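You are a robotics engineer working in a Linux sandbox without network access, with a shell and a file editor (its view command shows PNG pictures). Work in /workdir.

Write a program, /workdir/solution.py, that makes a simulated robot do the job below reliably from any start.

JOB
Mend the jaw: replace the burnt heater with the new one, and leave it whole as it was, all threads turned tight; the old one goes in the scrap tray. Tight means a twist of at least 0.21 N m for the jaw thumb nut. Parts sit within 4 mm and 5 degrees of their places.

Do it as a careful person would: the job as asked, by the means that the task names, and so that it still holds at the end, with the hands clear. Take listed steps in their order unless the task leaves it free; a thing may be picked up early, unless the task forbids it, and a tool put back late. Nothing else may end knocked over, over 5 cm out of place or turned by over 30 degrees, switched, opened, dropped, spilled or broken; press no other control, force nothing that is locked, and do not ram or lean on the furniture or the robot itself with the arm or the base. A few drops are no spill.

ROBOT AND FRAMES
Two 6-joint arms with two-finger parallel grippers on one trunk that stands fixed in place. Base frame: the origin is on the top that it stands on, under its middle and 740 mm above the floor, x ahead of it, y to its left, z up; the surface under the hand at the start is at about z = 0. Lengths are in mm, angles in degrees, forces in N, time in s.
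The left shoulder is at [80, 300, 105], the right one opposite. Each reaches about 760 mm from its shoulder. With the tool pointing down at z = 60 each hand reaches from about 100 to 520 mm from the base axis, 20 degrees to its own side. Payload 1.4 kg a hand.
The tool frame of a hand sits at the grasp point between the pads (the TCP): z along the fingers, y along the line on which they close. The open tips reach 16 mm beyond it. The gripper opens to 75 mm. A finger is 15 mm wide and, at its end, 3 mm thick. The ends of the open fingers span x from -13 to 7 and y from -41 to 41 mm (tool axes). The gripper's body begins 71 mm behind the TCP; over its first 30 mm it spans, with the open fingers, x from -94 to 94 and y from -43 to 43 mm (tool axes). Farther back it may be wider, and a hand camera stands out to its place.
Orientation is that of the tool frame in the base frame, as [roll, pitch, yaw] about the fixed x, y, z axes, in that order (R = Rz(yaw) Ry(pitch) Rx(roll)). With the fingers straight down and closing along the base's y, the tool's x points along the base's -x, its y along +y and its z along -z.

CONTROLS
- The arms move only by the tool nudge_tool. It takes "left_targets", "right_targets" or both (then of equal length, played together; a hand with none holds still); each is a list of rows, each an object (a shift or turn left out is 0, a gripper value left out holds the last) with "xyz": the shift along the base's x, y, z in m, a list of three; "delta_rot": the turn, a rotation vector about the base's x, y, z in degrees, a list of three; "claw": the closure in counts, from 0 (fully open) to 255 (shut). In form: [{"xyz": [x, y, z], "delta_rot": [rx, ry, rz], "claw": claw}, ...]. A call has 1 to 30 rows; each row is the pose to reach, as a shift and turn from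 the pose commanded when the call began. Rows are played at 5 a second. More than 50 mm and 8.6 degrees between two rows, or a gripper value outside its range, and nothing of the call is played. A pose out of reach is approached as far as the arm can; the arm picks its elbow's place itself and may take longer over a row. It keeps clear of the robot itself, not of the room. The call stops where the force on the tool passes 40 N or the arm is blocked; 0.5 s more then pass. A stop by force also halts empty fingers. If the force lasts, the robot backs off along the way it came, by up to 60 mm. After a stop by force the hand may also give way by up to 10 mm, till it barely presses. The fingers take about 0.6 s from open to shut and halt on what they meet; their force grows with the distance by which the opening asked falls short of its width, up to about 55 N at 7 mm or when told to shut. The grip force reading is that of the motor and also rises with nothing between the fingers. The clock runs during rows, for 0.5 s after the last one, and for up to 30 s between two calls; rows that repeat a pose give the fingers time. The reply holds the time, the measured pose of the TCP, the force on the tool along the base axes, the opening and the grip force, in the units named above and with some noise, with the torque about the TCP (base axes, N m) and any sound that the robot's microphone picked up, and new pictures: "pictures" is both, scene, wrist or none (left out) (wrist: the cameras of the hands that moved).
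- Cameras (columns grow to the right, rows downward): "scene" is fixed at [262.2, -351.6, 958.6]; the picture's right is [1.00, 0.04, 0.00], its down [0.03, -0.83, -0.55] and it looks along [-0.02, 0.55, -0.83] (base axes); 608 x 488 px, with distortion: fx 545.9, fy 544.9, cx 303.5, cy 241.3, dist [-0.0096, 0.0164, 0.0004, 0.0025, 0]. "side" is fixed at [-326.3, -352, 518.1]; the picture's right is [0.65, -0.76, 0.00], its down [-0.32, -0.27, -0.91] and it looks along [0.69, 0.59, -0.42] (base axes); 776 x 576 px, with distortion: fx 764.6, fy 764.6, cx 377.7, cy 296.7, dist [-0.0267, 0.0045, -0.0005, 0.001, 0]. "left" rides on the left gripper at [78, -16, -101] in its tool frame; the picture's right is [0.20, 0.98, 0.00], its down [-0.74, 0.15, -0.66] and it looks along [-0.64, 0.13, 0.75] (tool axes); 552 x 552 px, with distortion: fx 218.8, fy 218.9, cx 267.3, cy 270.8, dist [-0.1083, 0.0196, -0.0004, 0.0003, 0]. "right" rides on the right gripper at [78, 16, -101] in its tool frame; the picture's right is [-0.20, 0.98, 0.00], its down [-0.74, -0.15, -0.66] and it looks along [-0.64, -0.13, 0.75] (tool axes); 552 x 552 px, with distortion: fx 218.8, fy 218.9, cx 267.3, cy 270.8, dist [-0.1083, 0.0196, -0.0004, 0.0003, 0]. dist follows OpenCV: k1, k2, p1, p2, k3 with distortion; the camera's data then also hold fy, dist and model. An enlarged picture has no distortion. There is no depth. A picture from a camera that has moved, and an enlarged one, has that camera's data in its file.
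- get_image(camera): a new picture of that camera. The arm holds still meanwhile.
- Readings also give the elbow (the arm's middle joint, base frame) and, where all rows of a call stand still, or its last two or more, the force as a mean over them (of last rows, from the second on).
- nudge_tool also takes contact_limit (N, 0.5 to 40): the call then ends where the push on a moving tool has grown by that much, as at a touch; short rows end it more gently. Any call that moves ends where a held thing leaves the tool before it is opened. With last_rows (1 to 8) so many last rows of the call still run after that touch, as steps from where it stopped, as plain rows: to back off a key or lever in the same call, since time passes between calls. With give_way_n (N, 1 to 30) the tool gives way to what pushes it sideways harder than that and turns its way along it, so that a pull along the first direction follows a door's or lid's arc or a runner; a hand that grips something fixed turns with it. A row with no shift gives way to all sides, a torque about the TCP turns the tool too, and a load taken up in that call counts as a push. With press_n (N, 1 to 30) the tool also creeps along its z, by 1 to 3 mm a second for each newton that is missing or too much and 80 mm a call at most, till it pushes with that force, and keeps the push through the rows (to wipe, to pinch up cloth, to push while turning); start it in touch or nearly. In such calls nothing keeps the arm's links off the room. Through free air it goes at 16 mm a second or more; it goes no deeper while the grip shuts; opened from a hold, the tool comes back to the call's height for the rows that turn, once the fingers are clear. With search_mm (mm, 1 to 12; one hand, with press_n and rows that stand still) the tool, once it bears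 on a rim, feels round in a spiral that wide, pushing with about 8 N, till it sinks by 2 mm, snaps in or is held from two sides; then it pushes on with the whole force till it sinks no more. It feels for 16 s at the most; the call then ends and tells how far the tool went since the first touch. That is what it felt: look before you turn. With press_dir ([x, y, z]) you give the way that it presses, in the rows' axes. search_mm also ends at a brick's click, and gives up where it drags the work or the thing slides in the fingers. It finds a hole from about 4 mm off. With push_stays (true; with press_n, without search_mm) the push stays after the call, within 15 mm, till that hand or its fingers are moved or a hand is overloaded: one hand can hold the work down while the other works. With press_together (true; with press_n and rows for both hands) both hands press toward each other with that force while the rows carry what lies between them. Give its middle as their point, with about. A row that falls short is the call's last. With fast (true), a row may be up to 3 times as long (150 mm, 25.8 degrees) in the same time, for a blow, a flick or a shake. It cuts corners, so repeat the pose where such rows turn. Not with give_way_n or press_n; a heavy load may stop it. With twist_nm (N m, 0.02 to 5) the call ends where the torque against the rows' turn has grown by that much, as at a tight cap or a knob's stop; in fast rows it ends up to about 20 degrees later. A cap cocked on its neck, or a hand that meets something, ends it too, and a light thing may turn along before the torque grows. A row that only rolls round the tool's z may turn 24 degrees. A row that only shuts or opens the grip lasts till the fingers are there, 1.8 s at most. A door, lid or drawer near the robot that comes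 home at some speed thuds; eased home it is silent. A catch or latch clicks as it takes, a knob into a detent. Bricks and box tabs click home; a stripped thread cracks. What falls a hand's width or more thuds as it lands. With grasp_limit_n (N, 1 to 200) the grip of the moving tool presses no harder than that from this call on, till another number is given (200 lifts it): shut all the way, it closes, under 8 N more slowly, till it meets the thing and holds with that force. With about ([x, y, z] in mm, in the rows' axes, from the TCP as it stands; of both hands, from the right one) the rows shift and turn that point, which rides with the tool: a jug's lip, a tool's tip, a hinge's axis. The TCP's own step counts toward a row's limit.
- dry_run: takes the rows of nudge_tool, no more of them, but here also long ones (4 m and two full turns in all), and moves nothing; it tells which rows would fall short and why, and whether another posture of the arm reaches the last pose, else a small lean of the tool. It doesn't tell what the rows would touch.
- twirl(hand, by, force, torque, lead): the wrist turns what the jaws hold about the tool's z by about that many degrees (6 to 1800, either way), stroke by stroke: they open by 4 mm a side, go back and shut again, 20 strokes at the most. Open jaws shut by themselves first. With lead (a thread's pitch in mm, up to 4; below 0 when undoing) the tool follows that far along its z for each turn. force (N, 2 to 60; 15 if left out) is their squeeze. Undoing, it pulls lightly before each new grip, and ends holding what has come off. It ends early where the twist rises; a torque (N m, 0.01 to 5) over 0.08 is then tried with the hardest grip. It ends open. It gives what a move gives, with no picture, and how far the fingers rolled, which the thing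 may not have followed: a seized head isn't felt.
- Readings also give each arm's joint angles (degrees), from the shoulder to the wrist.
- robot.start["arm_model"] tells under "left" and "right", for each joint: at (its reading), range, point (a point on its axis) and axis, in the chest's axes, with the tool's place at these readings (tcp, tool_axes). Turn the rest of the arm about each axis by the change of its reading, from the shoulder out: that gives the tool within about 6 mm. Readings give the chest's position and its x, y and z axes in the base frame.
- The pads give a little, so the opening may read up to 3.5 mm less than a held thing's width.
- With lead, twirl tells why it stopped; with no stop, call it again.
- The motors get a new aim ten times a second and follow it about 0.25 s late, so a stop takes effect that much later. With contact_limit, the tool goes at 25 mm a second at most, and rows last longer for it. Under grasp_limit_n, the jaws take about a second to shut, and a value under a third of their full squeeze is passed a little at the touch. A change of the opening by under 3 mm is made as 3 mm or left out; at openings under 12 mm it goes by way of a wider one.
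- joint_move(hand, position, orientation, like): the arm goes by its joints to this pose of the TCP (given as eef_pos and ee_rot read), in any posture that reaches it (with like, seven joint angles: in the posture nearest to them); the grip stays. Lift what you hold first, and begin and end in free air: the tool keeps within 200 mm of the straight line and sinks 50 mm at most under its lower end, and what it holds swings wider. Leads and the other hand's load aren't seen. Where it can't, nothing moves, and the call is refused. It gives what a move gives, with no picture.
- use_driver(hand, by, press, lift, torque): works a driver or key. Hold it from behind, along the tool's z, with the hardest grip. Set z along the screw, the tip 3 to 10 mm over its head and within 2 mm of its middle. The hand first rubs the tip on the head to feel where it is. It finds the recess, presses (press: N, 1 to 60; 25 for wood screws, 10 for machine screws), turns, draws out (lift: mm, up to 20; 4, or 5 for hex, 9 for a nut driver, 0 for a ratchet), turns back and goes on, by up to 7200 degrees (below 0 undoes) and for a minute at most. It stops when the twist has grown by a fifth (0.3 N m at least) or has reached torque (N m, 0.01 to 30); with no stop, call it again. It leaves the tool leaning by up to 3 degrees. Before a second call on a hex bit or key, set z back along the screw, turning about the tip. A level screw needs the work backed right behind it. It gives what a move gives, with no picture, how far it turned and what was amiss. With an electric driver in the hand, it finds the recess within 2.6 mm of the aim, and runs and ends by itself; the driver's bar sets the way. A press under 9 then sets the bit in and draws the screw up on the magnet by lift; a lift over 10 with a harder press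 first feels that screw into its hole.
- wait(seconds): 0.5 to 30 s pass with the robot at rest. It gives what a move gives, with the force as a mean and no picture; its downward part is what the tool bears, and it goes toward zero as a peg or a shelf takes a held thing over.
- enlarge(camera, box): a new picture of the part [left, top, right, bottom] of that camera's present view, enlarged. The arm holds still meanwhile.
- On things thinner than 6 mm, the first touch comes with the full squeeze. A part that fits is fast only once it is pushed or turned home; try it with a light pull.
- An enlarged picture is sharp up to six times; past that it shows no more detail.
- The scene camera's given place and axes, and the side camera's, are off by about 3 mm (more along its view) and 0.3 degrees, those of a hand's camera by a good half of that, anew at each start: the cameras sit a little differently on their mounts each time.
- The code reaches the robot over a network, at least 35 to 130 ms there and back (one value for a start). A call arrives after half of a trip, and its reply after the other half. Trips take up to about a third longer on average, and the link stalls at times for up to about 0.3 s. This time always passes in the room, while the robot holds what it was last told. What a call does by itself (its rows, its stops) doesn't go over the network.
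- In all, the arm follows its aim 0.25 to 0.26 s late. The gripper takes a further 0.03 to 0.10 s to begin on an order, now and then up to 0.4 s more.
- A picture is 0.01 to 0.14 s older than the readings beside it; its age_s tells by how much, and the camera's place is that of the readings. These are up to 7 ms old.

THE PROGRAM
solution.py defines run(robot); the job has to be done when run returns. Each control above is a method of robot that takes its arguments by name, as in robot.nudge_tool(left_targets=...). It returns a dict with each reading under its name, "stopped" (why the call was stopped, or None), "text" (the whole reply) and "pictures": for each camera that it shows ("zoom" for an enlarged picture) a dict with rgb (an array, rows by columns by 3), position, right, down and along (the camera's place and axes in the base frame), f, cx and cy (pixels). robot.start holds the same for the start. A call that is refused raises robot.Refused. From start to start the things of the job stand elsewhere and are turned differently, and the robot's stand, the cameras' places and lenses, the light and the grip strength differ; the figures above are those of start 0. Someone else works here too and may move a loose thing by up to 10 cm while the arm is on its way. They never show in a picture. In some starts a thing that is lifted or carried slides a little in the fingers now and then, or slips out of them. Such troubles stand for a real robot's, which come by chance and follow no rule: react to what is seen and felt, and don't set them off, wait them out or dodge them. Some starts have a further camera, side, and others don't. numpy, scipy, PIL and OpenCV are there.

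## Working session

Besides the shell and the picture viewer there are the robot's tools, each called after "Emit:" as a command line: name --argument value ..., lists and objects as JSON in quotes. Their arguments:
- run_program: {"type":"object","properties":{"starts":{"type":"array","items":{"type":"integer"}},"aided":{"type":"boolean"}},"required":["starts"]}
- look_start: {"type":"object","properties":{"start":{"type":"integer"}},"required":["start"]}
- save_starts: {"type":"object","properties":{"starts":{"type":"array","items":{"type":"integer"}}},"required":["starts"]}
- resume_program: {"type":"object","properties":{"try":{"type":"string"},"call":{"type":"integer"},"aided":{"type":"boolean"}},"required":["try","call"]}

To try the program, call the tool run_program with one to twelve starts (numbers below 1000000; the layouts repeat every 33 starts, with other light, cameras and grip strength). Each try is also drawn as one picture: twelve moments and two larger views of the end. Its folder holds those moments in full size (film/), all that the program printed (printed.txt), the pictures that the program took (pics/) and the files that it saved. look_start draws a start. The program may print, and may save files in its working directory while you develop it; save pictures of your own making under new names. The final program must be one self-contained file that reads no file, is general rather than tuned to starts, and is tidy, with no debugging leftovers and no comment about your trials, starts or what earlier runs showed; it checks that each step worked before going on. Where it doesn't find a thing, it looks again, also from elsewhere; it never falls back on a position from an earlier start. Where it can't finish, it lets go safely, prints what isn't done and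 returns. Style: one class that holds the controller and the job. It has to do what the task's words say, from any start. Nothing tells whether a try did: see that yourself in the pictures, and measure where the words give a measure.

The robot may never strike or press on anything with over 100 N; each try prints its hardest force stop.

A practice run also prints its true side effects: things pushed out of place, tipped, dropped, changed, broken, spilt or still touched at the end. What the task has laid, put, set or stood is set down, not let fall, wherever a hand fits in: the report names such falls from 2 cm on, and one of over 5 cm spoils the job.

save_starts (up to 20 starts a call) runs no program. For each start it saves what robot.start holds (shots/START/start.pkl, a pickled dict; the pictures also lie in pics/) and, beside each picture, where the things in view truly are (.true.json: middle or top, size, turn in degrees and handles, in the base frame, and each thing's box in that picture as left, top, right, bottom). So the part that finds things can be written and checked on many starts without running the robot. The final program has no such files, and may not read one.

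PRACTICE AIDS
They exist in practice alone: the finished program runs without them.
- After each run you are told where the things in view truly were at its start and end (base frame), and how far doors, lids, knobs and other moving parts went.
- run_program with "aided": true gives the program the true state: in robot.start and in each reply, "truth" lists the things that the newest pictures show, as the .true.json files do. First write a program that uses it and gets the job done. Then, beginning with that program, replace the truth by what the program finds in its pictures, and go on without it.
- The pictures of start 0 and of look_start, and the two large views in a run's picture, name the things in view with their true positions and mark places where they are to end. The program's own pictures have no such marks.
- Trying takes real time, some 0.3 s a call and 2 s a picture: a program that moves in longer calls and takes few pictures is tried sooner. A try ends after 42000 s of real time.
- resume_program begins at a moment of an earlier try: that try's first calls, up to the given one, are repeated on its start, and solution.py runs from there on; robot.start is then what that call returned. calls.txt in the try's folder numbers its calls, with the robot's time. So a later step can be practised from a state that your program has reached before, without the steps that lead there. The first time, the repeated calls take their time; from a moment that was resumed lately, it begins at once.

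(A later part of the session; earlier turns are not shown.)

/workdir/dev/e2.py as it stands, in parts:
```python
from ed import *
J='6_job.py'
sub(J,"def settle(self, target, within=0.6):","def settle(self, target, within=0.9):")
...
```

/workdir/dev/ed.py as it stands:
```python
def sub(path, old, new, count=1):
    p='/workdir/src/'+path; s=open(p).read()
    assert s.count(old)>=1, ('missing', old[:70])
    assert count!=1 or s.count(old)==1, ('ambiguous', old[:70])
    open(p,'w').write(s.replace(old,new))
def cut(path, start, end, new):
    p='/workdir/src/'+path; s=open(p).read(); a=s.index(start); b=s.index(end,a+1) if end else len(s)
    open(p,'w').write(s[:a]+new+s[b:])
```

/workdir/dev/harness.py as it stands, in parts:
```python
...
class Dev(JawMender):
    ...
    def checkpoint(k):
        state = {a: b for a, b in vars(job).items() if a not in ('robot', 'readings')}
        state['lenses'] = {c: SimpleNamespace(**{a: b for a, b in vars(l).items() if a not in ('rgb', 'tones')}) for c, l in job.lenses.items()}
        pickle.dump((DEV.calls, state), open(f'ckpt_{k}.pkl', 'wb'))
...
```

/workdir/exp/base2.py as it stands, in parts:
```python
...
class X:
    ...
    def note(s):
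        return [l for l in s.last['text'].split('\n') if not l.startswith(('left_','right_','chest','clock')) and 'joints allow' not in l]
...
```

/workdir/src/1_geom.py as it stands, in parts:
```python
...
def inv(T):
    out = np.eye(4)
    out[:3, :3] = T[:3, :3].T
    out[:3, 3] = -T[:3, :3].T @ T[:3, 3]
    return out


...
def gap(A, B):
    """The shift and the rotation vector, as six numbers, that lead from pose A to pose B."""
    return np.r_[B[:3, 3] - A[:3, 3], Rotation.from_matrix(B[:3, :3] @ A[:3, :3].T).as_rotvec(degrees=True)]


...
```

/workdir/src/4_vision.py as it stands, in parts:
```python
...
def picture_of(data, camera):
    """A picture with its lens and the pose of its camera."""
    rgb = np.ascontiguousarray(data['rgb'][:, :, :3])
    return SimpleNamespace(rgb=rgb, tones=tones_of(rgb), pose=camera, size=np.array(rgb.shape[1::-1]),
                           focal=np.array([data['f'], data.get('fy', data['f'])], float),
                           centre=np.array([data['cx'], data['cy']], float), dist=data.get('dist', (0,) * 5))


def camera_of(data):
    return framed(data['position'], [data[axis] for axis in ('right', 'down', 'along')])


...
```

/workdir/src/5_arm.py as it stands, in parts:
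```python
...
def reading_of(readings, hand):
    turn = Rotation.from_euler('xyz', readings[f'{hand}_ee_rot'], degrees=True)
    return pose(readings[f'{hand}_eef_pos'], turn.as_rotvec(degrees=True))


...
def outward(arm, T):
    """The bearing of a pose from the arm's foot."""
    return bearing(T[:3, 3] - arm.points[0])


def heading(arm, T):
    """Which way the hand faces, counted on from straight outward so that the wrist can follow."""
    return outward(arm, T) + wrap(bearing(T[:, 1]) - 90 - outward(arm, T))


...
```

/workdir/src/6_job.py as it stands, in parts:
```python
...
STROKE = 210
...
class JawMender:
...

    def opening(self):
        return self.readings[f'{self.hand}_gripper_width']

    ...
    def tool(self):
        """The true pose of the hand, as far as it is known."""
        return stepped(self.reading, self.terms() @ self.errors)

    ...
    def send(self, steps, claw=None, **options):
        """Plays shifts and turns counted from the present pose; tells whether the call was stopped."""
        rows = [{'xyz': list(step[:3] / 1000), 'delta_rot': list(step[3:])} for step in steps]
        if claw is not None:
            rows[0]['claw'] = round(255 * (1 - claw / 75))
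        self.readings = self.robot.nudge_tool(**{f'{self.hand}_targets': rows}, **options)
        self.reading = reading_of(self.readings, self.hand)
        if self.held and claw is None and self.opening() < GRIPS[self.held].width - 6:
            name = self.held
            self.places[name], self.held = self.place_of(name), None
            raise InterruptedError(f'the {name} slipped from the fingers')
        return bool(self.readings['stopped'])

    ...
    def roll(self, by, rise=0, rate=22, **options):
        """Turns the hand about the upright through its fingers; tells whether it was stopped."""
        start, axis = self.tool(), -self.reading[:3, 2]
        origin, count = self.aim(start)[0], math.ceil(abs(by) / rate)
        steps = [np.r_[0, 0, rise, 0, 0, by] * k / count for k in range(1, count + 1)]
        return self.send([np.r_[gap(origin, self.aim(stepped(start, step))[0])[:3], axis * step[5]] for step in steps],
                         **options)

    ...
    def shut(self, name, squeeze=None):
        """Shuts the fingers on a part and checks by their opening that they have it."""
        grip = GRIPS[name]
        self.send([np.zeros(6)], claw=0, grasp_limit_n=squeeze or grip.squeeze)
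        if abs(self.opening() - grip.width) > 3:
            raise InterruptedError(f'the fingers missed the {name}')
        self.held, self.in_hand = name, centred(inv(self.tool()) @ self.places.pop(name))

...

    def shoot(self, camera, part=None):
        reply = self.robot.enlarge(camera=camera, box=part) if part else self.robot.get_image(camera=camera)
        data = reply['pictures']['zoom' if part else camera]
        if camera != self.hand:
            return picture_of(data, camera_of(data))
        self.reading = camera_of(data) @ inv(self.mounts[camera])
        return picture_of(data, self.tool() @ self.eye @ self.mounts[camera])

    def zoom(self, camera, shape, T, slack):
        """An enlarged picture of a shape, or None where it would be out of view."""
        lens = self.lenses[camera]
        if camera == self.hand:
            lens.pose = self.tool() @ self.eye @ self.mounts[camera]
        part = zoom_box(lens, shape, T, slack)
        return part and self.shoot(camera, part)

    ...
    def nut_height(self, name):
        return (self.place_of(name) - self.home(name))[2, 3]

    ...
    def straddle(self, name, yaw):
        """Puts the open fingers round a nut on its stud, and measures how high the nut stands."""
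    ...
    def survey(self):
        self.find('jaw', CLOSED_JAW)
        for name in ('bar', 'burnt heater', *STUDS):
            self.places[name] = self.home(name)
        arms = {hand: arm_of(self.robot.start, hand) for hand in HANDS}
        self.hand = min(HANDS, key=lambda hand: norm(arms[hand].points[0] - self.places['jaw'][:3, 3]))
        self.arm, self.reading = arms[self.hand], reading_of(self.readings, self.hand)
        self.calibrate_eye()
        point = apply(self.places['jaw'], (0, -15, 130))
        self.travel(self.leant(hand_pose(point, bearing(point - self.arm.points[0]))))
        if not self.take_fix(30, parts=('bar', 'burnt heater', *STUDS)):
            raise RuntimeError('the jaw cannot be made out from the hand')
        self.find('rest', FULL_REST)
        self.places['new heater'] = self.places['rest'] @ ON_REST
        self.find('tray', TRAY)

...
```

```bash
cd /workdir && cat runs/016*/trace.txt | cut -c1-270 | head -90
```

```text
 > pick first nut
 > choose_grasp first nut
 < grasp [ -0.    -0.    28.   -46.59 173.87   0.  ] lean 0.0
    1 rows [0. 0. 0. 0. 0. 0.] claw 42  -> #367 t410.5 J[  0.49   1.48 112.24] z[-1.71  0.3 ] yaw -0.1 F[-1.7, -0.1, -0.2] Tz -0.01 w41.8 g0.1
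 > travel
    15 rows [  -3.79 -149.76  -43.8    -5.19   -0.35   49.01]   -> #368 t414.1 J[  98.06 -104.75   70.09] z[0.29 0.16] yaw 48.7 F[-0.4, 0.4, 0.1] Tz -0.03 w41.8 g0.0
    1 rows [ 0.99 -1.23 -2.21 -0.2  -0.06  0.33]   -> #369 t414.8 J[  99.21 -105.41   66.6 ] z[ 0.36 -0.  ] yaw 49.2 F[-1.1, 0.3, 0.2] Tz -0.05 w41.8 g0.1
  measure first nut True [fit 0 sup 0.62 len 179 d [ 0.57  0.79 -1.77 -0.08  0.04 -0.  ]] like 1.00 J [  99.67 -103.92   -1.93   -0.07   -0.48   19.08] 
    2 rows [  1.61   0.98 -22.21  -0.    -0.23  -0.2 ]   -> #371 t415.9 J[  99.76 -103.97   45.48] z[ 0.44 -0.07] yaw 49.3 F[0.6, -0.7, -0.4] Tz 0.01 w41.8 g0.1
    1 rows [-0.17  0.28 -1.41  0.04 -0.1  -0.25]   -> #372 t416.7 J[  98.75 -104.45   42.58] z[0.43 0.05] yaw 49.1 F[-0.4, -0.4, -0.7] Tz 0.02 w41.8 g0.0
    1 rows [ 0.83 -0.12  1.49 -0.07 -0.01 -0.06]   -> #373 t417.4 J[ 100.68 -102.66   43.84] z[0.57 0.21] yaw 49.1 F[-2.0, -0.6, 0.1] Tz 0.01 w41.8 g0.1
  measure first nut True [fit 1 sup 0.60 len 182 d [-0.26  0.4   0.03 -0.07  0.21 -0.  ]] like 1.00 J [  99.2  -103.82   -1.89   -0.25   -0.35   19.08] 
    1 rows [-1.77  0.7  -5.72 -0.09  0.37 -0.02]   -> #375 t418.4 J[  98.87 -104.06   39.8 ] z[0.43 0.06] yaw 49.2 F[-0.1, 0.2, 0.3] Tz -0.02 w41.8 g0.1
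    1 rows [ 0.35  0.15 -1.76 -0.14  0.2  -0.16]   -> #376 t419.1 J[  98.74 -103.7    37.43] z[ 0.6  -0.39] yaw 48.9 F[0.0, 0.0, 1.1] Tz 0.01 w41.8 g0.0
 > lower 0
    6 rows [  0.31  -0.24 -11.43   0.28   0.03   0.16]  {'contact_limit': 6} -> #377 t420.9 J[  98.71 -104.3    26.62] z[ 0.53 -0.32] yaw 48.9 F[0.4, 0.2, 1.3] Tz -0.01 w41.8 g0.1
 < short 0.52
    1 rows [0. 0. 0. 0. 0. 0.] claw 0 {'grasp_limit_n': 35} -> #378 t422.2 J[  98.69 -104.56   25.9 ] z[ 0.32 -0.54] yaw 48.8 F[-0.9, -0.5, -0.2] Tz -0.01 w27.4 g36.1
    6 rows [-0.45 -0.04 32.18 -0.   -0.   -0.  ]   -> #379 t424.0 J[  99.75 -103.34   54.92] z[ 0.32 -0.54] yaw 48.9 F[-0.4, -0.6, -1.7] Tz -0.04 w27.4 g35.7
 > travel
    22 rows [ 47.16 131.29  66.89  -6.52   2.58 124.23]   -> #380 t429.0 J[ 45.94  19.32 119.49] z[0.17 0.08] yaw -186.9 F[0.0, -0.7, -1.1] Tz -0.01 w27.4 g35.9
 > hold_over 19 3
  fix True [fit 2 sup 0.74 len 725 d [ 0.48  0.66  0.36 -0.15 -0.16  0.26]] change [-0.25  0.16 -0.26  0.08  0.18 -0.22]
  measure first nut True [fit 3 sup 0.60 len 180 d [-0.25  0.23  0.61 -0.26  0.46  0.  ]] like 0.80 J [ 44.33  19.37  92.06   0.63   0.73 172.84] in hand [-1.32  0.06 27.18]
 > hold_over 7 1.1
    2 rows [  0.76   0.16 -13.87   0.01  -0.64   0.52]   -> #383 t430.4 J[ 45.64  17.77 105.03] z[ 0.07 -0.03] yaw -186.8 F[1.1, 1.1, -1.0] Tz -0.01 w27.4 g35.7
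    1 rows [ 1.65  1.05  0.31  0.1  -0.62  0.14]   -> #384 t431.1 J[ 45.61  19.24 104.12] z[0.32 0.34] yaw -186.6 F[-0.5, -0.5, -1.2] Tz 0.0 w27.4 g36.1
    1 rows [ 0.65 -0.05  1.11  0.01 -0.18  0.02]   -> #385 t432.0 J[ 46.68  20.47 105.33] z[0.45 0.64] yaw -186.4 F[1.5, 1.4, -0.7] Tz 0.02 w27.4 g35.6
  fix True [fit 4 sup 0.75 len 713 d [ 0.2  -0.59 -0.07 -0.1  -0.04 -0.08]] change [-0.32  1.67 -0.24  0.12  0.02  0.09]
  measure first nut True [fit 5 sup 0.59 len 180 d [-0.05 -0.22  0.19  0.08  0.25  0.  ]] like 0.90 J [ 44.31  21.55  77.98   0.48  -0.1  173.66] in hand [-1.19  0.23 26.98]
    1 rows [-0.69 -1.41  0.04 -0.25 -0.17 -0.29]   -> #388 t433.3 J[ 46.27  19.46 104.97] z[0.65 0.55] yaw -186.3 F[2.2, 1.0, -0.8] Tz 0.03 w27.4 g35.3
  fix True [fit 6 sup 0.75 len 700 d [-0.04  0.51  0.09 -0.03 -0.03  0.04]] change [-0.02  0.55 -0.2  -0.04 -0.02  0.02]
  measure first nut True [fit 7 sup 0.58 len 178 d [-0.05  0.01 -0.08 -0.21  0.04  0.  ]] like 1.00 J [ 44.95  19.73  77.58  -0.25   0.4  173.69] in hand [-1.23  0.27 27.06]
 > lower 4
    6 rows [  0.3    0.11 -10.59   0.33  -0.09  -0.3 ]  {'contact_limit': 6} -> #391 t435.6 J[47.13 18.61 98.51] z[0.85 0.5 ] yaw -186.5 F[-1.7, -0.6, -0.4] Tz 0.02 w27.4 g35.7 stopped in row 6 (right hand): the force on the tool changed by as much as was asked; the com
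 < short 0.43
  measure first nut True [fit 8 sup 0.60 len 178 d [ 0.01  0.18 -0.84  0.57  0.35 -0.  ]] like 0.70 J [ 45.53  19.64  70.72   0.47   0.24 173.5 ] in hand [-1.38  0.16 27.91]
    10 rows [   0.57   -2.95   -6.75   17.65   -2.6  -209.24]   -> #393 t438.3 J[46.53 19.98 96.91] z[-0.35  1.01] yaw -36.3 F[1.0, 0.8, 3.2] Tz 0.01 w27.4 g35.3
 > straddle first nut 105.0
    1 rows [0. 0. 0. 0. 0. 0.] claw 42  -> #394 t439.4 J[46.39 19.82 95.86] z[-0.26  0.8 ] yaw -36.3 F[1.6, 0.2, 0.4] Tz 0.01 w42.2 g0.1
    10 rows [ -0.61   2.95   3.14 -14.63   1.58 209.12]   -> #395 t441.9 J[47.2  19.81 93.94] z[-0.65 -0.18] yaw -187.2 F[-1.0, 0.0, -0.5] Tz -0.06 w42.2 g0.1
    1 rows [-1.51  1.81  3.21 -0.32 -0.6   0.6 ]   -> #396 t442.7 J[46.06 19.51 97.22] z[0.29 0.08] yaw -186.6 F[1.0, 1.9, 0.8] Tz -0.03 w42.2 g0.1
  fix True [fit 9 sup 0.73 len 666 d [ 0.26 -0.49  0.34  0.09  0.05 -0.08]] change [-0.09  1.91 -0.13 -0.05 -0.04  0.07]
  measure first nut True [fit 10 sup 0.61 len 184 d [-1.56  1.92  1.26 -0.07  1.34 -0.  ]] like 1.00 J [ 45.1   20.05  70.25  -0.02  -0.09 -36.27] 
    1 rows [-0.31 -0.8   1.13  0.23  0.3  -0.09]   -> #399 t443.8 J[45.58 19.59 97.81] z[0.39 0.17] yaw -186.5 F[-0.1, 0.7, -0.2] Tz -0.04 w42.2 g0.1
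    1 rows [0. 0. 0. 0. 0. 0.] claw 0 {'grasp_limit_n': 12} -> #400 t446.1 J[45.13 19.18 98.07] z[ 0.25 -0.1 ] yaw -186.4 F[-1.2, -0.4, 0.1] Tz -0.03 w27.8 g12.4
    10 rows [   0.52   -2.8    -4.8    14.33   -2.3  -209.5 ]  {'twist_nm': 0.15} -> #401 t448.7 J[45.25 20.34 97.2 ] z[0.46 0.44] yaw -35.9 F[2.7, 1.0, 1.4] Tz 0.04 w27.8 g12.5
 > straddle first nut 105.0
    1 rows [0. 0. 0. 0. 0. 0.] claw 42  -> #402 t449.7 J[45.08 19.52 97.53] z[0.28 0.19] yaw -36.2 F[-0.4, -0.5, -1.1] Tz 0.0 w41.4 g0.0
    10 rows [ -0.52   2.74   3.07 -14.27   4.24 209.08]   -> #403 t452.2 J[45.7  18.36 97.16] z[ 0.81 -0.75] yaw -187.2 F[-0.3, -0.2, 0.7] Tz -0.05 w41.4 g0.0
    1 rows [0.69 1.58 0.29 1.04 0.07 0.63]   -> #404 t453.0 J[44.54 19.93 97.39] z[ 0.25 -0.11] yaw -186.4 F[0.3, 1.2, -0.2] Tz 0.0 w41.4 g0.1
  fix True [fit 11 sup 0.73 len 665 d [-0.01  0.03 -0.06  0.04 -0.03  0.01]] change [ 0.19  1.17  0.2  -0.03  0.05 -0.06]
  measure first nut True [fit 12 sup 0.63 len 185 d [-0.65  0.34  0.1   0.42  0.61  0.  ]] like 1.00 J [ 44.97  20.2   69.5    0.25  -0.2  144.07] 
    1 rows [ 0.2  -1.49 -0.1   0.29  0.05 -0.13]   -> #407 t454.2 J[46.05 19.59 96.92] z[ 0.06 -0.01] yaw -186.6 F[-0.1, -0.5, -0.8] Tz -0.01 w41.4 g0.1
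    1 rows [-0.48  1.08  0.57  0.07  0.03  0.01]   -> #408 t454.9 J[44.78 20.06 96.91] z[ 0.06 -0.02] yaw -186.4 F[-0.2, 0.4, -1.0] Tz 0.01 w41.4 g0.0
    1 rows [0. 0. 0. 0. 0. 0.] claw 0 {'grasp_limit_n': 12} -> #409 t456.7 J[43.76 19.37 98.71] z[-0.1  0.2] yaw -186.5 F[1.7, 0.9, 2.2] Tz -0.02 w27.4 g16.1
    10 rows [   0.47   -2.7    -4.84   14.29   -0.49 -209.51]  {'twist_nm': 0.15} -> #410 t459.2 J[46.62 19.72 97.07] z[-0.19  0.43] yaw -36.0 F[-1.0, -0.6, 2.7] Tz 0.04 w27.4 g15.9
 > straddle first nut 105.0
    1 rows [0. 0. 0. 0. 0. 0.] claw 42  -> #411 t460.2 J[44.85 19.36 96.01] z[-0.3   0.26] yaw -36.1 F[0.9, 0.9, 1.0] Tz -0.01 w42.2 g0.1
    10 rows [ -0.48   2.85   3.35 -12.92   2.54 209.04]   -> #412 t462.7 J[44.   20.03 96.31] z[ 0.28 -0.9 ] yaw -187.2 F[1.6, 1.2, 0.8] Tz -0.05 w42.2 g0.0
    1 rows [ 0.74 -0.81 -0.26  0.79 -0.42  0.55]   -> #413 t463.6 J[44.78 20.2  96.49] z[0.19 0.05] yaw -186.8 F[-0.1, 0.6, -1.0] Tz -0.03 w42.2 g0.1
  fix True [fit 13 sup 0.73 len 665 d [-0.06 -0.27 -0.21 -0.05  0.02  0.01]] change [-0.27  1.77  0.21  0.04  0.01  0.08]
  measure first nut True [fit 14 sup 0.60 len 186 d [-0.86 -0.09  1.03 -0.3   0.38  0.  ]] like 1.00 J [ 45.03  19.95  68.89  -0.14   0.19 -35.97] 
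    1 rows [ 0.3  -2.    0.14  0.05  0.16  0.13]   -> #416 t464.7 J[45.76 18.92 96.58] z[0.14 0.03] yaw -186.6 F[1.1, 1.7, 0.0] Tz -0.03 w42.2 g0.0
    1 rows [0.19 1.33 0.3  0.09 0.12 0.01]   -> #417 t465.5 J[45.87 19.55 97.06] z[0.15 0.12] yaw -186.6 F[-0.1, 0.3, -0.2] Tz -0.05 w42.2 g0.0
    1 rows [-0.31  0.93 -0.2   0.02  0.2   0.01]   -> #418 t466.2 J[45.12 20.86 98.  ] z[-0.44  0.32] yaw -186.5 F[-1.5, -0.1, -0.3] Tz -0.04 w42.2 g0.1
    1 rows [0. 0. 0. 0. 0. 0.] claw 0 {'grasp_limit_n': 12} -> #419 t468.7 J[43.73 19.57 97.6 ] z[-0.41 -0.19] yaw -186.4 F[0.1, 1.2, 2.0] Tz -0.02 w27.4 g11.9
    10 rows [   0.47   -2.61   -4.57   12.4    -1.   -209.63]  {'twist_nm': 0.15} -> #420 t471.3 J[45.63 20.44 96.28] z[-0.7  -0.12] yaw -35.5 F[-0.1, 0.2, 2.8] Tz 0.05 w27.4 g11.9
 > straddle first nut 105.0
    1 rows [0. 0. 0. 0. 0. 0.] claw 42  -> #421 t472.2 J[46.17 20.33 96.2 ] z[-0.83 -0.16] yaw -36.1 F[0.4, 0.7, 0.4] Tz 0.05 w42.5 g0.0
    10 rows [ -0.4    2.86   3.74 -10.34   2.55 209.22]   -> #422 t474.8 J[44.19 20.67 95.61] z[-0.52 -1.21] yaw -187.3 F[1.1, 0.6, 0.9] Tz -0.02 w42.5 g0.0
    1 rows [ 0.11 -1.05  0.41  0.48 -1.22  0.67]   -> #423 t475.5 J[45.59 19.96 95.78] z[ 0.12 -0.07] yaw -186.5 F[1.8, 0.6, 0.1] Tz 0.0 w42.5 g0.1
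  fix True [fit 15 sup 0.72 len 667 d [ 0.27 -0.18  0.4   0.03 -0.04 -0.02]] change [ 0.01  1.32 -0.36 -0.03  0.04  0.04]
  measure first nut True [fit 16 sup 0.61 len 186 d [-0.22 -1.44  0.5  -0.49 -0.33  0.  ]] like 1.00 J [ 44.97  20.04  68.1    0.28   0.28 144.49] 
    1 rows [-0.39 -0.79  0.78  0.18 -0.01 -0.11]   -> #426 t476.7 J[45.38 19.92 95.84] z[ 0.11 -0.1 ] yaw -186.5 F[0.4, 0.7, -0.6] Tz -0.04 w42.5 g0.1
    1 rows [0. 0. 0. 0. 0. 0.] claw 0 {'grasp_limit_n': 12} -> #427 t479.2 J[45.43 19.16 97.17] z[ 0.07 -0.29] yaw -186.3 F[-1.2, -1.1, -0.1] Tz 0.02 w27.4 g12.3
    10 rows [   0.44   -2.66   -4.7    13.53   -2.44 -209.55]  {'twist_nm': 0.15} -> #428 t481.8 J[45.27 20.54 96.02] z[-0.3   0.03] yaw -35.8 F[1.4, -0.4, 3.3] Tz 0.08 w27.4 g12.3
 > straddle first nut 105.0
    1 rows [0. 0. 0. 0. 0. 0.] claw 42  -> #429 t482.7 J[45.32 20.07 95.24] z[-0.51  0.06] yaw -36.1 F[0.8, 0.5, -0.1] Tz 0.05 w42.5 g0.0
    10 rows [ -0.4    2.78   3.52 -11.84   2.7  209.09]   -> #430 t485.3 J[45.07 19.36 95.03] z[-0.31 -1.06] yaw -187.1 F[1.3, 1.0, -0.3] Tz -0.04 w42.5 g0.0
  fix True [fit 17 sup 0.72 len 660 d [-0.45  1.32 -0.02  0.02 -0.    0.22]] change [ 0.44 -0.15 -0.09 -0.02  0.   -0.16]
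  measure first nut True [fit 18 sup 0.66 len 185 d [-0.66  0.73  0.16  0.3   0.09 -0.  ]] like 1.00 J [ 44.62  20.26  67.11  -0.12   0.28 -35.76] 
    1 rows [-0.06  0.74  0.46  0.57 -0.99  0.62]   -> #433 t486.5 J[45.98 18.57 95.41] z[-0.03 -0.02] yaw -187.0 F[1.3, 0.5, 0.7] Tz -0.01 w42.5 g0.1
    1 rows [ 0.28  1.78 -0.3  -0.02 -0.03  0.38]   -> #434 t487.2 J[45.46 19.25 95.29] z[0.06 0.1 ] yaw -186.3 F[0.6, 0.1, 0.2] Tz 0.02 w42.5 g0.0
    1 rows [0. 0. 0. 0. 0. 0.] claw 0 {'grasp_limit_n': 12} -> #435 t489.0 J[45.77 18.84 96.7 ] z[0.37 0.15] yaw -186.3 F[0.8, 1.3, 1.3] Tz -0.01 w27.4 g14.2
    10 rows [   0.41   -2.8    -5.01   15.42   -1.83 -209.42]  {'twist_nm': 0.15} -> #436 t491.5 J[46.09 19.93 95.37] z[0.39 0.38] yaw -35.6 F[0.8, 0.4, 4.1] Tz 0.04 w27.4 g14.8
 > straddle first nut 105.0
    1 rows [0. 0. 0. 0. 0. 0.] claw 42  -> #437 t492.5 J[45.99 19.45 94.88] z[0.26 0.35] yaw -35.8 F[1.0, -0.7, 0.5] Tz 0.0 w42.2 g0.2
    10 rows [ -0.42   2.75   3.1  -14.59   3.66 208.64]   -> #438 t495.1 J[45.87 19.77 93.95] z[ 0.67 -0.96] yaw -187.2 F[1.4, 1.0, 0.3] Tz 0.0 w42.2 g0.0
    1 rows [-0.4   0.69 -0.02  1.11 -0.18  0.62]   -> #439 t495.8 J[45.52 19.94 94.17] z[0.39 0.02] yaw -186.8 F[0.5, 0.4, 0.7] Tz -0.03 w42.2 g0.1
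```

```bash
cd /workdir && cat > dev/s_mount.py <<'E'
def script(job, checkpoint):
    print('mount', gap(np.eye(4), job.mounts['right']))
    for k in range(4):
        r=reading_of(job.readings,'right')
        for j in range(2):
            rep=job.robot.enlarge(camera='right',box=[200,200,300,300]); d=rep['pictures']['zoom']
            if k==0 and j==0: print(list(rep), {a:b for a,b in d.items() if a!='rgb'})
            print('  in tool', gap(np.eye(4), inv(r)@camera_of(d)), 'diff', gap(np.eye(4),inv(r)@camera_of(d)@inv(job.mounts['right'])))
        rep=job.robot.wait(seconds=0.5); print('  wait', gap(r,reading_of(rep,'right')))
        job.roll(-50)
E
./mk mount 016 low
```

```text
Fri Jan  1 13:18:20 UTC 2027
resume runs/016_start1 call 462
```

Emit:
resume_program --try "runs/016_start1" --call 462

```text
start 1: the program ran to its end; ended at 530 s after 17 calls; force stops 0; side effects: none; picture: runs/017_start1/film.png
truly, at the start (base frame, mm): new heater middle [520.0, -323.0, 26.0], turned 45.0 degrees; clamp bar middle [357.0, -138.0, 65.0], turned -45.0 degrees; jaw thumb nut middle [311.0, -120.0, 79.0], turned -45.0 degrees; jaw thumb nut middle [403.0, -156.0, 79.0], turned -45.0 degrees; burnt heater middle [375.0, -156.0, 50.0], turned 56.0 degrees; scrap tray top [159.0, 46.0, 4.0], turned -43.0 degrees; leaflet middle [494.0, 4.0, 133.0], turned -46.0 degrees; scrap tray middle [159.0, 46.0, 18.0], turned -43.0 degrees
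truly, at the end (base frame, mm): new heater middle [376.0, -156.0, 50.0], turned 45.0 degrees; clamp bar middle [357.0, -138.0, 65.0], turned -45.0 degrees; jaw thumb nut middle [230.0, -159.0, 15.0], turned -7.0 degrees; jaw thumb nut middle [403.0, -156.0, 81.0], turned -137.0 degrees; burnt heater middle [161.0, 49.0, 12.0], turned -137.0 degrees; scrap tray top [159.0, 46.0, 4.0], turned -43.0 degrees; leaflet middle [494.0, 4.0, 133.0], turned -46.0 degrees; scrap tray middle [159.0, 46.0, 18.0], turned -43.0 degrees
mount [  77.98   16.77 -101.92  -29.55  -36.2    96.75]
['stopped', 'text', '5.41 times; it has an f, cx and cy of its own', 'pictures'] {'position': array([ 430.9, -219. ,  202.8]), 'right': array([-0.9 , -0.44, -0.06]), 'down': array([-0.37,  0.68,  0.63]), 'along': array([-0.24,  0.59, -0.77]), 'f': 1184.4, 'cx': 372.5, 'cy': 391.6, 'age_s': 0.05}
  in tool [  77.     16.02 -101.8   -29.51  -36.23   96.77] diff [-0.94 -0.85  0.13  0.03  0.02  0.03]
  in tool [  77.     16.02 -101.8   -29.51  -36.23   96.77] diff [-0.94 -0.85  0.13  0.03  0.02  0.03]
  wait [-0.1  0.   0.   0.   0.   0. ]
  in tool [  77.37   16.38 -101.94  -29.53  -36.1    96.86] diff [-0.47 -0.32  0.1  -0.09  0.07  0.06]
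  in tool [  77.34   16.27 -102.04  -29.53  -36.09   96.88] diff [-0.46 -0.44  0.02 -0.1   0.08  0.09]
  wait [0.1  0.   0.2  0.02 0.1  0.  ]
  in tool [  77.96   17.35 -101.7   -29.43  -36.22   96.87] diff [0.14 0.36 0.31 0.03 0.07 0.12]
  in tool [  78.2    17.37 -101.51  -29.37  -36.18   96.91] diff [0.51 0.34 0.58 0.03 0.14 0.16]
  wait [-0.7  -0.3  -0.9  -0.05  0.09 -0.1 ]
  in tool [  78.06   16.92 -101.94  -29.47  -36.3    96.73] diff [ 0.09 -0.06 -0.05  0.11 -0.    0.02]
  in tool [  77.85   16.9  -101.83  -29.48  -36.32   96.74] diff [-0.15 -0.11  0.03  0.11 -0.02  0.04]
  wait [ 0.4  -0.1  -0.2  -0.04 -0.09  0.  ]
calls 479 pics 8 clock 530.5 real 13
```

```bash
cd /workdir/dev && cat > e3.py <<'E'
from ed import *
J='6_job.py'
sub(J,"""        self.readings = self.robot.nudge_tool(**{f'{self.hand}_targets': rows}, **options)
        self.reading = reading_of(self.readings, self.hand)
""","""        self.note(self.robot.nudge_tool(**{f'{self.hand}_targets': rows}, **options))
""")
sub(J,"""    def opening(self):""","""    def note(self, readings):
        self.readings, self.reading = readings, reading_of(readings, self.hand)

    def opening(self):""")
cut(J,"    def shoot(","    def zoom(",'''    def shoot(self, camera, part=None):
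        if camera == self.hand:
            self.note(self.robot.wait(seconds=0.5))
        reply = self.robot.enlarge(camera=camera, box=part) if part else self.robot.get_image(camera=camera)
        data = reply['pictures']['zoom' if part else camera]
        return picture_of(data, self.tool() @ self.eye @ self.mounts[camera] if camera == self.hand else camera_of(data))

''')
sub(J,"        self.arm, self.reading = arms[self.hand], reading_of(self.readings, self.hand)\n","        self.arm = arms[self.hand]\n        self.note(self.readings)\n")
E
python3 e3.py; cat > s_tight.py <<'E'
def script(job, checkpoint):
    name='first nut'
    def say(tag): 
        r=job.readings; print(tag, 'yaw', round(heading(job.arm,job.tool())-outward(job.arm,job.tool()),1), 'j', r['right_joint angles'][-1], 'T', r['right_torque'], 'F', r['right_force'], 'w', job.opening(), r['right_grasp_force'], [l[:150] for l in r['text'].split('\n') if not l.startswith(('left_', 'right_', 'chest', 'clock'))])
    for k in range(3):
        job.straddle(name, STROKE/2); print('height', job.nut_height(name))
        job.shut(name,12)
        st=job.roll(-STROKE, rise=-1, twist_nm=0.12); say('stroke')
        if st: break
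    job.straddle(name, STROKE/2); print('height', job.nut_height(name)); checkpoint('snug')
    job.shut(name,12); say('shut 12')
    for k in range(8): job.roll(-3); say('step')
    job.straddle(name, STROKE/2); print('height', job.nut_height(name))
    job.shut(name,60); say('shut 60')
    for k in range(25): job.roll(-4); say('step')
E
cd ..; ./mk tight 016 low
```

```text
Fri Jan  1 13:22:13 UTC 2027
resume runs/016_start1 call 462
```

Emit:
resume_program --try "runs/016_start1" --call 462

```text
start 1: the program ran to its end; ended at 594 s after 81 calls; force stops 0; side effects: jaw nut is still touched; picture: runs/018_start1/film.png
truly, at the start (base frame, mm): new heater middle [520.0, -323.0, 26.0], turned 45.0 degrees; clamp bar middle [357.0, -138.0, 65.0], turned -45.0 degrees; jaw thumb nut middle [311.0, -120.0, 79.0], turned -45.0 degrees; jaw thumb nut middle [403.0, -156.0, 79.0], turned -45.0 degrees; burnt heater middle [375.0, -156.0, 50.0], turned 56.0 degrees; scrap tray top [159.0, 46.0, 4.0], turned -43.0 degrees; leaflet middle [494.0, 4.0, 133.0], turned -46.0 degrees; scrap tray middle [159.0, 46.0, 18.0], turned -43.0 degrees
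truly, at the end (base frame, mm): new heater middle [376.0, -156.0, 50.0], turned 45.0 degrees; clamp bar middle [357.0, -138.0, 65.0], turned -45.0 degrees; jaw thumb nut middle [230.0, -159.0, 15.0], turned -7.0 degrees; jaw thumb nut middle [403.0, -156.0, 79.0], turned 83.0 degrees; burnt heater middle [161.0, 49.0, 12.0], turned -137.0 degrees; scrap tray top [159.0, 46.0, 4.0], turned -43.0 degrees; leaflet middle [494.0, 4.0, 133.0], turned -46.0 degrees; scrap tray middle [159.0, 46.0, 18.0], turned -43.0 degrees
 z of: [190.0, -50.0]"]
step yaw 72.3 j -64.4 T [-0.01, 0.0, 0.45] F [-2.6, 0.3, 0.2] w 26.6 59.9 ["right joints allow a turn about the tool's z of: [190.0, -50.0]"]
step yaw 67.8 j -60.3 T [0.09, -0.37, 0.41] F [-4.1, 0.5, 0.6] w 26.6 59.8 ["right joints allow a turn about the tool's z of: [180.0, -60.0]"]
step yaw 63.7 j -56.4 T [0.03, -0.07, 0.39] F [-2.4, -0.6, -0.8] w 26.6 60.1 ["right joints allow a turn about the tool's z of: [180.0, -60.0]"]
step yaw 60.2 j -53.0 T [0.05, 0.18, 0.42] F [1.0, 0.9, 5.7] w 26.6 59.4 ["right joints allow a turn about the tool's z of: [170.0, -60.0]"]
step yaw 56.9 j -50.0 T [0.05, 0.1, 0.51] F [0.6, 1.7, 4.8] w 26.6 59.7 ["right joints allow a turn about the tool's z of: [170.0, -70.0]"]
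step yaw 52.2 j -45.7 T [0.01, -0.06, 0.56] F [-0.2, 0.9, 3.0] w 26.6 60.0 ["right joints allow a turn about the tool's z of: [170.0, -70.0]"]
step yaw 48.1 j -42.0 T [-0.01, -0.16, 0.48] F [-2.6, -0.3, 0.8] w 26.6 59.7 ["right joints allow a turn about the tool's z of: [160.0, -80.0]"]
step yaw 44.7 j -38.8 T [0.02, 0.0, 0.57] F [-0.8, 0.3, 1.8] w 26.6 59.8 ["right joints allow a turn about the tool's z of: [160.0, -80.0]"]
step yaw 40.8 j -35.3 T [-0.12, -0.44, 0.57] F [-3.7, -1.1, -0.5] w 27.0 59.9 ["right joints allow a turn about the tool's z of: [150.0, -80.0]"]
step yaw 36.4 j -31.3 T [-0.08, -0.25, 0.48] F [-3.5, -0.8, -1.0] w 27.0 60.0 ["right joints allow a turn about the tool's z of: [150.0, -90.0]"]
step yaw 31.8 j -27.1 T [-0.1, -0.18, 0.42] F [-0.3, 2.8, 4.0] w 27.0 60.0 ["right joints allow a turn about the tool's z of: [150.0, -90.0]"]
step yaw 28.2 j -23.9 T [-0.1, -0.07, 0.42] F [-3.7, 0.0, -0.2] w 26.6 59.9 ["right joints allow a turn about the tool's z of: [140.0, -100.0]"]
step yaw 24.6 j -20.7 T [-0.07, -0.03, 0.53] F [-1.3, 1.0, 0.7] w 26.6 59.8 ["right joints allow a turn about the tool's z of: [140.0, -100.0]"]
step yaw 20.2 j -16.8 T [-0.13, -0.21, 0.47] F [-1.9, 0.6, -0.3] w 26.6 60.0 ["right joints allow a turn about the tool's z of: [140.0, -100.0]"]
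step yaw 16.0 j -13.0 T [0.02, -0.02, 0.44] F [-0.7, 0.5, 0.1] w 26.6 59.8 ["right joints allow a turn about the tool's z of: [130.0, -110.0]"]
step yaw 12.5 j -9.8 T [0.01, 0.0, 0.51] F [1.5, 1.1, 4.7] w 26.6 60.5 ["right joints allow a turn about the tool's z of: [130.0, -110.0]"]
step yaw 9.0 j -6.8 T [-0.07, -0.04, 0.57] F [1.0, 2.1, 4.8] w 26.6 59.9 ["right joints allow a turn about the tool's z of: [120.0, -120.0]"]
calls 543 pics 10 clock 593.8 real 115
```

```bash
cd /workdir && cat runs/018*/printed.txt | cut -c1-250 | head -30
```

```text
height 1.0534520471883724
stroke yaw -104.6 j 99.1 T [-0.08, 0.13, 0.02] F [2.0, 0.9, 2.6] w 27.4 15.7 ["right joints allow a turn about the tool's z of: [10.0, -230.0]"]
height 0.6314409469495388
stroke yaw -104.1 j 98.6 T [-0.06, -0.07, 0.04] F [0.2, 0.1, 0.5] w 27.4 16.1 ["right joints allow a turn about the tool's z of: [10.0, -230.0]"]
height -0.3637405258735811
stroke yaw 22.6 j -19.0 T [0.01, -0.04, -0.07] F [0.8, 0.8, 2.5] w 27.8 11.3 ["right joints allow a turn about the tool's z of: [140.0, -100.0]", 'stopped in row 6 (right hand): the torque grew by the amount asked; the commanded pose is now the measu
height -0.2756366502626264
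shut 12 yaw 105.0 j -96.4 T [-0.07, 0.01, -0.01] F [-1.7, -1.2, 0.2] w 27.4 12.1 ["right joints allow a turn about the tool's z of: [220.0, -20.0]"]
step yaw 103.0 j -94.4 T [-0.01, 0.01, 0.15] F [-1.2, -0.9, 0.5] w 27.8 13.2 ["right joints allow a turn about the tool's z of: [220.0, -20.0]"]
step yaw 100.2 j -91.6 T [0.03, -0.08, 0.17] F [-2.8, -1.7, 0.0] w 27.8 13.0 ["right joints allow a turn about the tool's z of: [220.0, -20.0]"]
step yaw 97.6 j -89.0 T [0.03, -0.03, 0.14] F [-1.6, -1.3, 0.4] w 27.8 13.3 ["right joints allow a turn about the tool's z of: [210.0, -30.0]"]
step yaw 94.4 j -85.7 T [-0.05, 0.01, 0.11] F [-2.0, -1.4, -0.2] w 27.8 12.9 ["right joints allow a turn about the tool's z of: [210.0, -30.0]"]
step yaw 91.1 j -82.5 T [-0.02, 0.05, 0.07] F [0.6, 0.0, -0.1] w 27.4 12.7 ["right joints allow a turn about the tool's z of: [210.0, -30.0]"]
step yaw 88.1 j -79.5 T [-0.05, 0.06, 0.14] F [0.8, 0.9, 2.2] w 27.4 12.2 ["right joints allow a turn about the tool's z of: [200.0, -30.0]"]
step yaw 85.3 j -76.8 T [-0.05, 0.13, 0.05] F [1.9, 1.1, 2.0] w 27.4 11.8 ["right joints allow a turn about the tool's z of: [200.0, -40.0]"]
step yaw 82.2 j -73.9 T [-0.04, 0.1, 0.07] F [-1.1, -1.7, 0.3] w 27.4 11.5 ["right joints allow a turn about the tool's z of: [200.0, -40.0]"]
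height -0.5995162524079234
shut 60 yaw 105.1 j -96.6 T [-0.08, 0.16, -0.02] F [0.6, 1.2, 1.8] w 27.0 60.1 ["right joints allow a turn about the tool's z of: [220.0, -20.0]"]
step yaw 102.9 j -94.4 T [-0.01, 0.01, 0.28] F [-1.4, -1.3, 0.1] w 27.0 59.8 ["right joints allow a turn about the tool's z of: [220.0, -20.0]"]
step yaw 99.5 j -91.1 T [0.2, -0.28, 0.38] F [-1.7, -1.2, -0.3] w 27.0 59.7 ["right joints allow a turn about the tool's z of: [210.0, -20.0]"]
step yaw 96.0 j -87.5 T [0.01, 0.08, 0.4] F [-0.4, -0.9, -0.8] w 27.0 60.1 ["right joints allow a turn about the tool's z of: [210.0, -30.0]"]
step yaw 92.6 j -84.1 T [-0.09, 0.25, 0.46] F [0.6, -0.5, 0.5] w 27.0 60.0 ["right joints allow a turn about the tool's z of: [210.0, -30.0]"]
step yaw 88.9 j -80.5 T [0.08, -0.08, 0.59] F [-0.2, 0.5, 3.5] w 27.0 60.4 ["right joints allow a turn about the tool's z of: [200.0, -40.0]"]
step yaw 84.7 j -76.3 T [0.1, -0.09, 0.56] F [-2.2, -0.9, 1.0] w 27.0 59.6 ["right joints allow a turn about the tool's z of: [200.0, -40.0]"]
step yaw 79.7 j -71.5 T [0.1, -0.13, 0.36] F [-2.2, -0.1, -0.1] w 27.0 60.4 ["right joints allow a turn about the tool's z of: [190.0, -40.0]"]
step yaw 76.1 j -68.0 T [0.05, -0.05, 0.44] F [0.1, 0.6, -0.6] w 26.6 60.3 ["right joints allow a turn about the tool's z of: [190.0, -50.0]"]
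step yaw 72.3 j -64.4 T [-0.01, 0.0, 0.45] F [-2.6, 0.3, 0.2] w 26.6 59.9 ["right joints allow a turn about the tool's z of: [190.0, -50.0]"]
step yaw 67.8 j -60.3 T [0.09, -0.37, 0.41] F [-4.1, 0.5, 0.6] w 26.6 59.8 ["right joints allow a turn about the tool's z of: [180.0, -60.0]"]
step yaw 63.7 j -56.4 T [0.03, -0.07, 0.39] F [-2.4, -0.6, -0.8] w 26.6 60.1 ["right joints allow a turn about the tool's z of: [180.0, -60.0]"]
step yaw 60.2 j -53.0 T [0.05, 0.18, 0.42] F [1.0, 0.9, 5.7] w 26.6 59.4 ["right joints allow a turn about the tool's z of: [170.0, -60.0]"]
```

```bash
cd /workdir && grep -n "def \|^class " src/6_job.py && grep -c . src/6_job.py && nproc && free -g | head -2 && sed -n 1,40p runs/018*/calls.txt | cut -c1-200 | tail -5
```

```text
14:class JawMender:
17:    def __init__(self, robot):
29:    def note(self, readings):
32:    def opening(self):
35:    def terms(self):
38:    def tool(self):
42:    def aim(self, target):
48:    def place_of(self, name):
51:    def things(self, *but):
55:    def body(self, opening=None):
62:    def send(self, steps, claw=None, **options):
74:    def follow(self, waypoints, mm=30, **options):
84:    def settle(self, target, within=0.9):
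92:    def leant(self, T):
98:    def travel(self, target):
111:    def rise(self, by):
114:    def lower(self, target, beyond):
123:    def roll(self, by, rise=0, rate=22, **options):
131:    def open(self, width):
136:    def shut(self, name, squeeze=None):
146:    def shoot(self, camera, part=None):
153:    def zoom(self, camera, shape, T, slack):
161:    def in_the_way(self, *but):
168:    def calibrate_eye(self):
177:    def take_fix(self, slack=6, parts=('bar',)):
201:    def measure(self, name, slack=5):
223:    def spot(self, kind, camera):
236:    def viewpoints(self):
250:    def find(self, name, kind):
260:    def home(self, name):
265:    def is_home(self, name, mm=3, degrees=3):
272:    def awkwardness(self, T, body, things):
280:    def choose_grasp(self, name, goals):
299:    def choose_goal(self, goals):
311:    def near_jaw(self):
314:    def pick(self, name, goals):
333:    def hold_over(self, goal, height, within):
344:    def set_down(self, goal, height, within, beyond):
354:    def let_go(self):
364:    def put(self, goal, height, within=3, beyond=8):
369:    def free_places(self, name):
382:    def spun(self, goals):
390:    def nut_height(self, name):
393:    def over_nut(self, name, yaw):
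398:    def straddle(self, name, yaw):
416:    def doubtful(self):
421:    def unscrew(self, name):
439:    def survey(self):
456:    def take_nut_off(self, name):
460:    def take_bar_off(self):
464:    def in_tray(self):
467:    def scrap_heater(self):
475:    def fit_heater(self):
484:    def fit_bar(self):
489:    def steps(self):
427
2
               total        used        free      shared  buff/cache   available
Mem:               3           0           3           0           0           3
36 32.6 s nudge_tool
37 32.6 s enlarge
38 35.5 s nudge_tool
39 36.2 s nudge_tool
40 36.3 s enlarge
```

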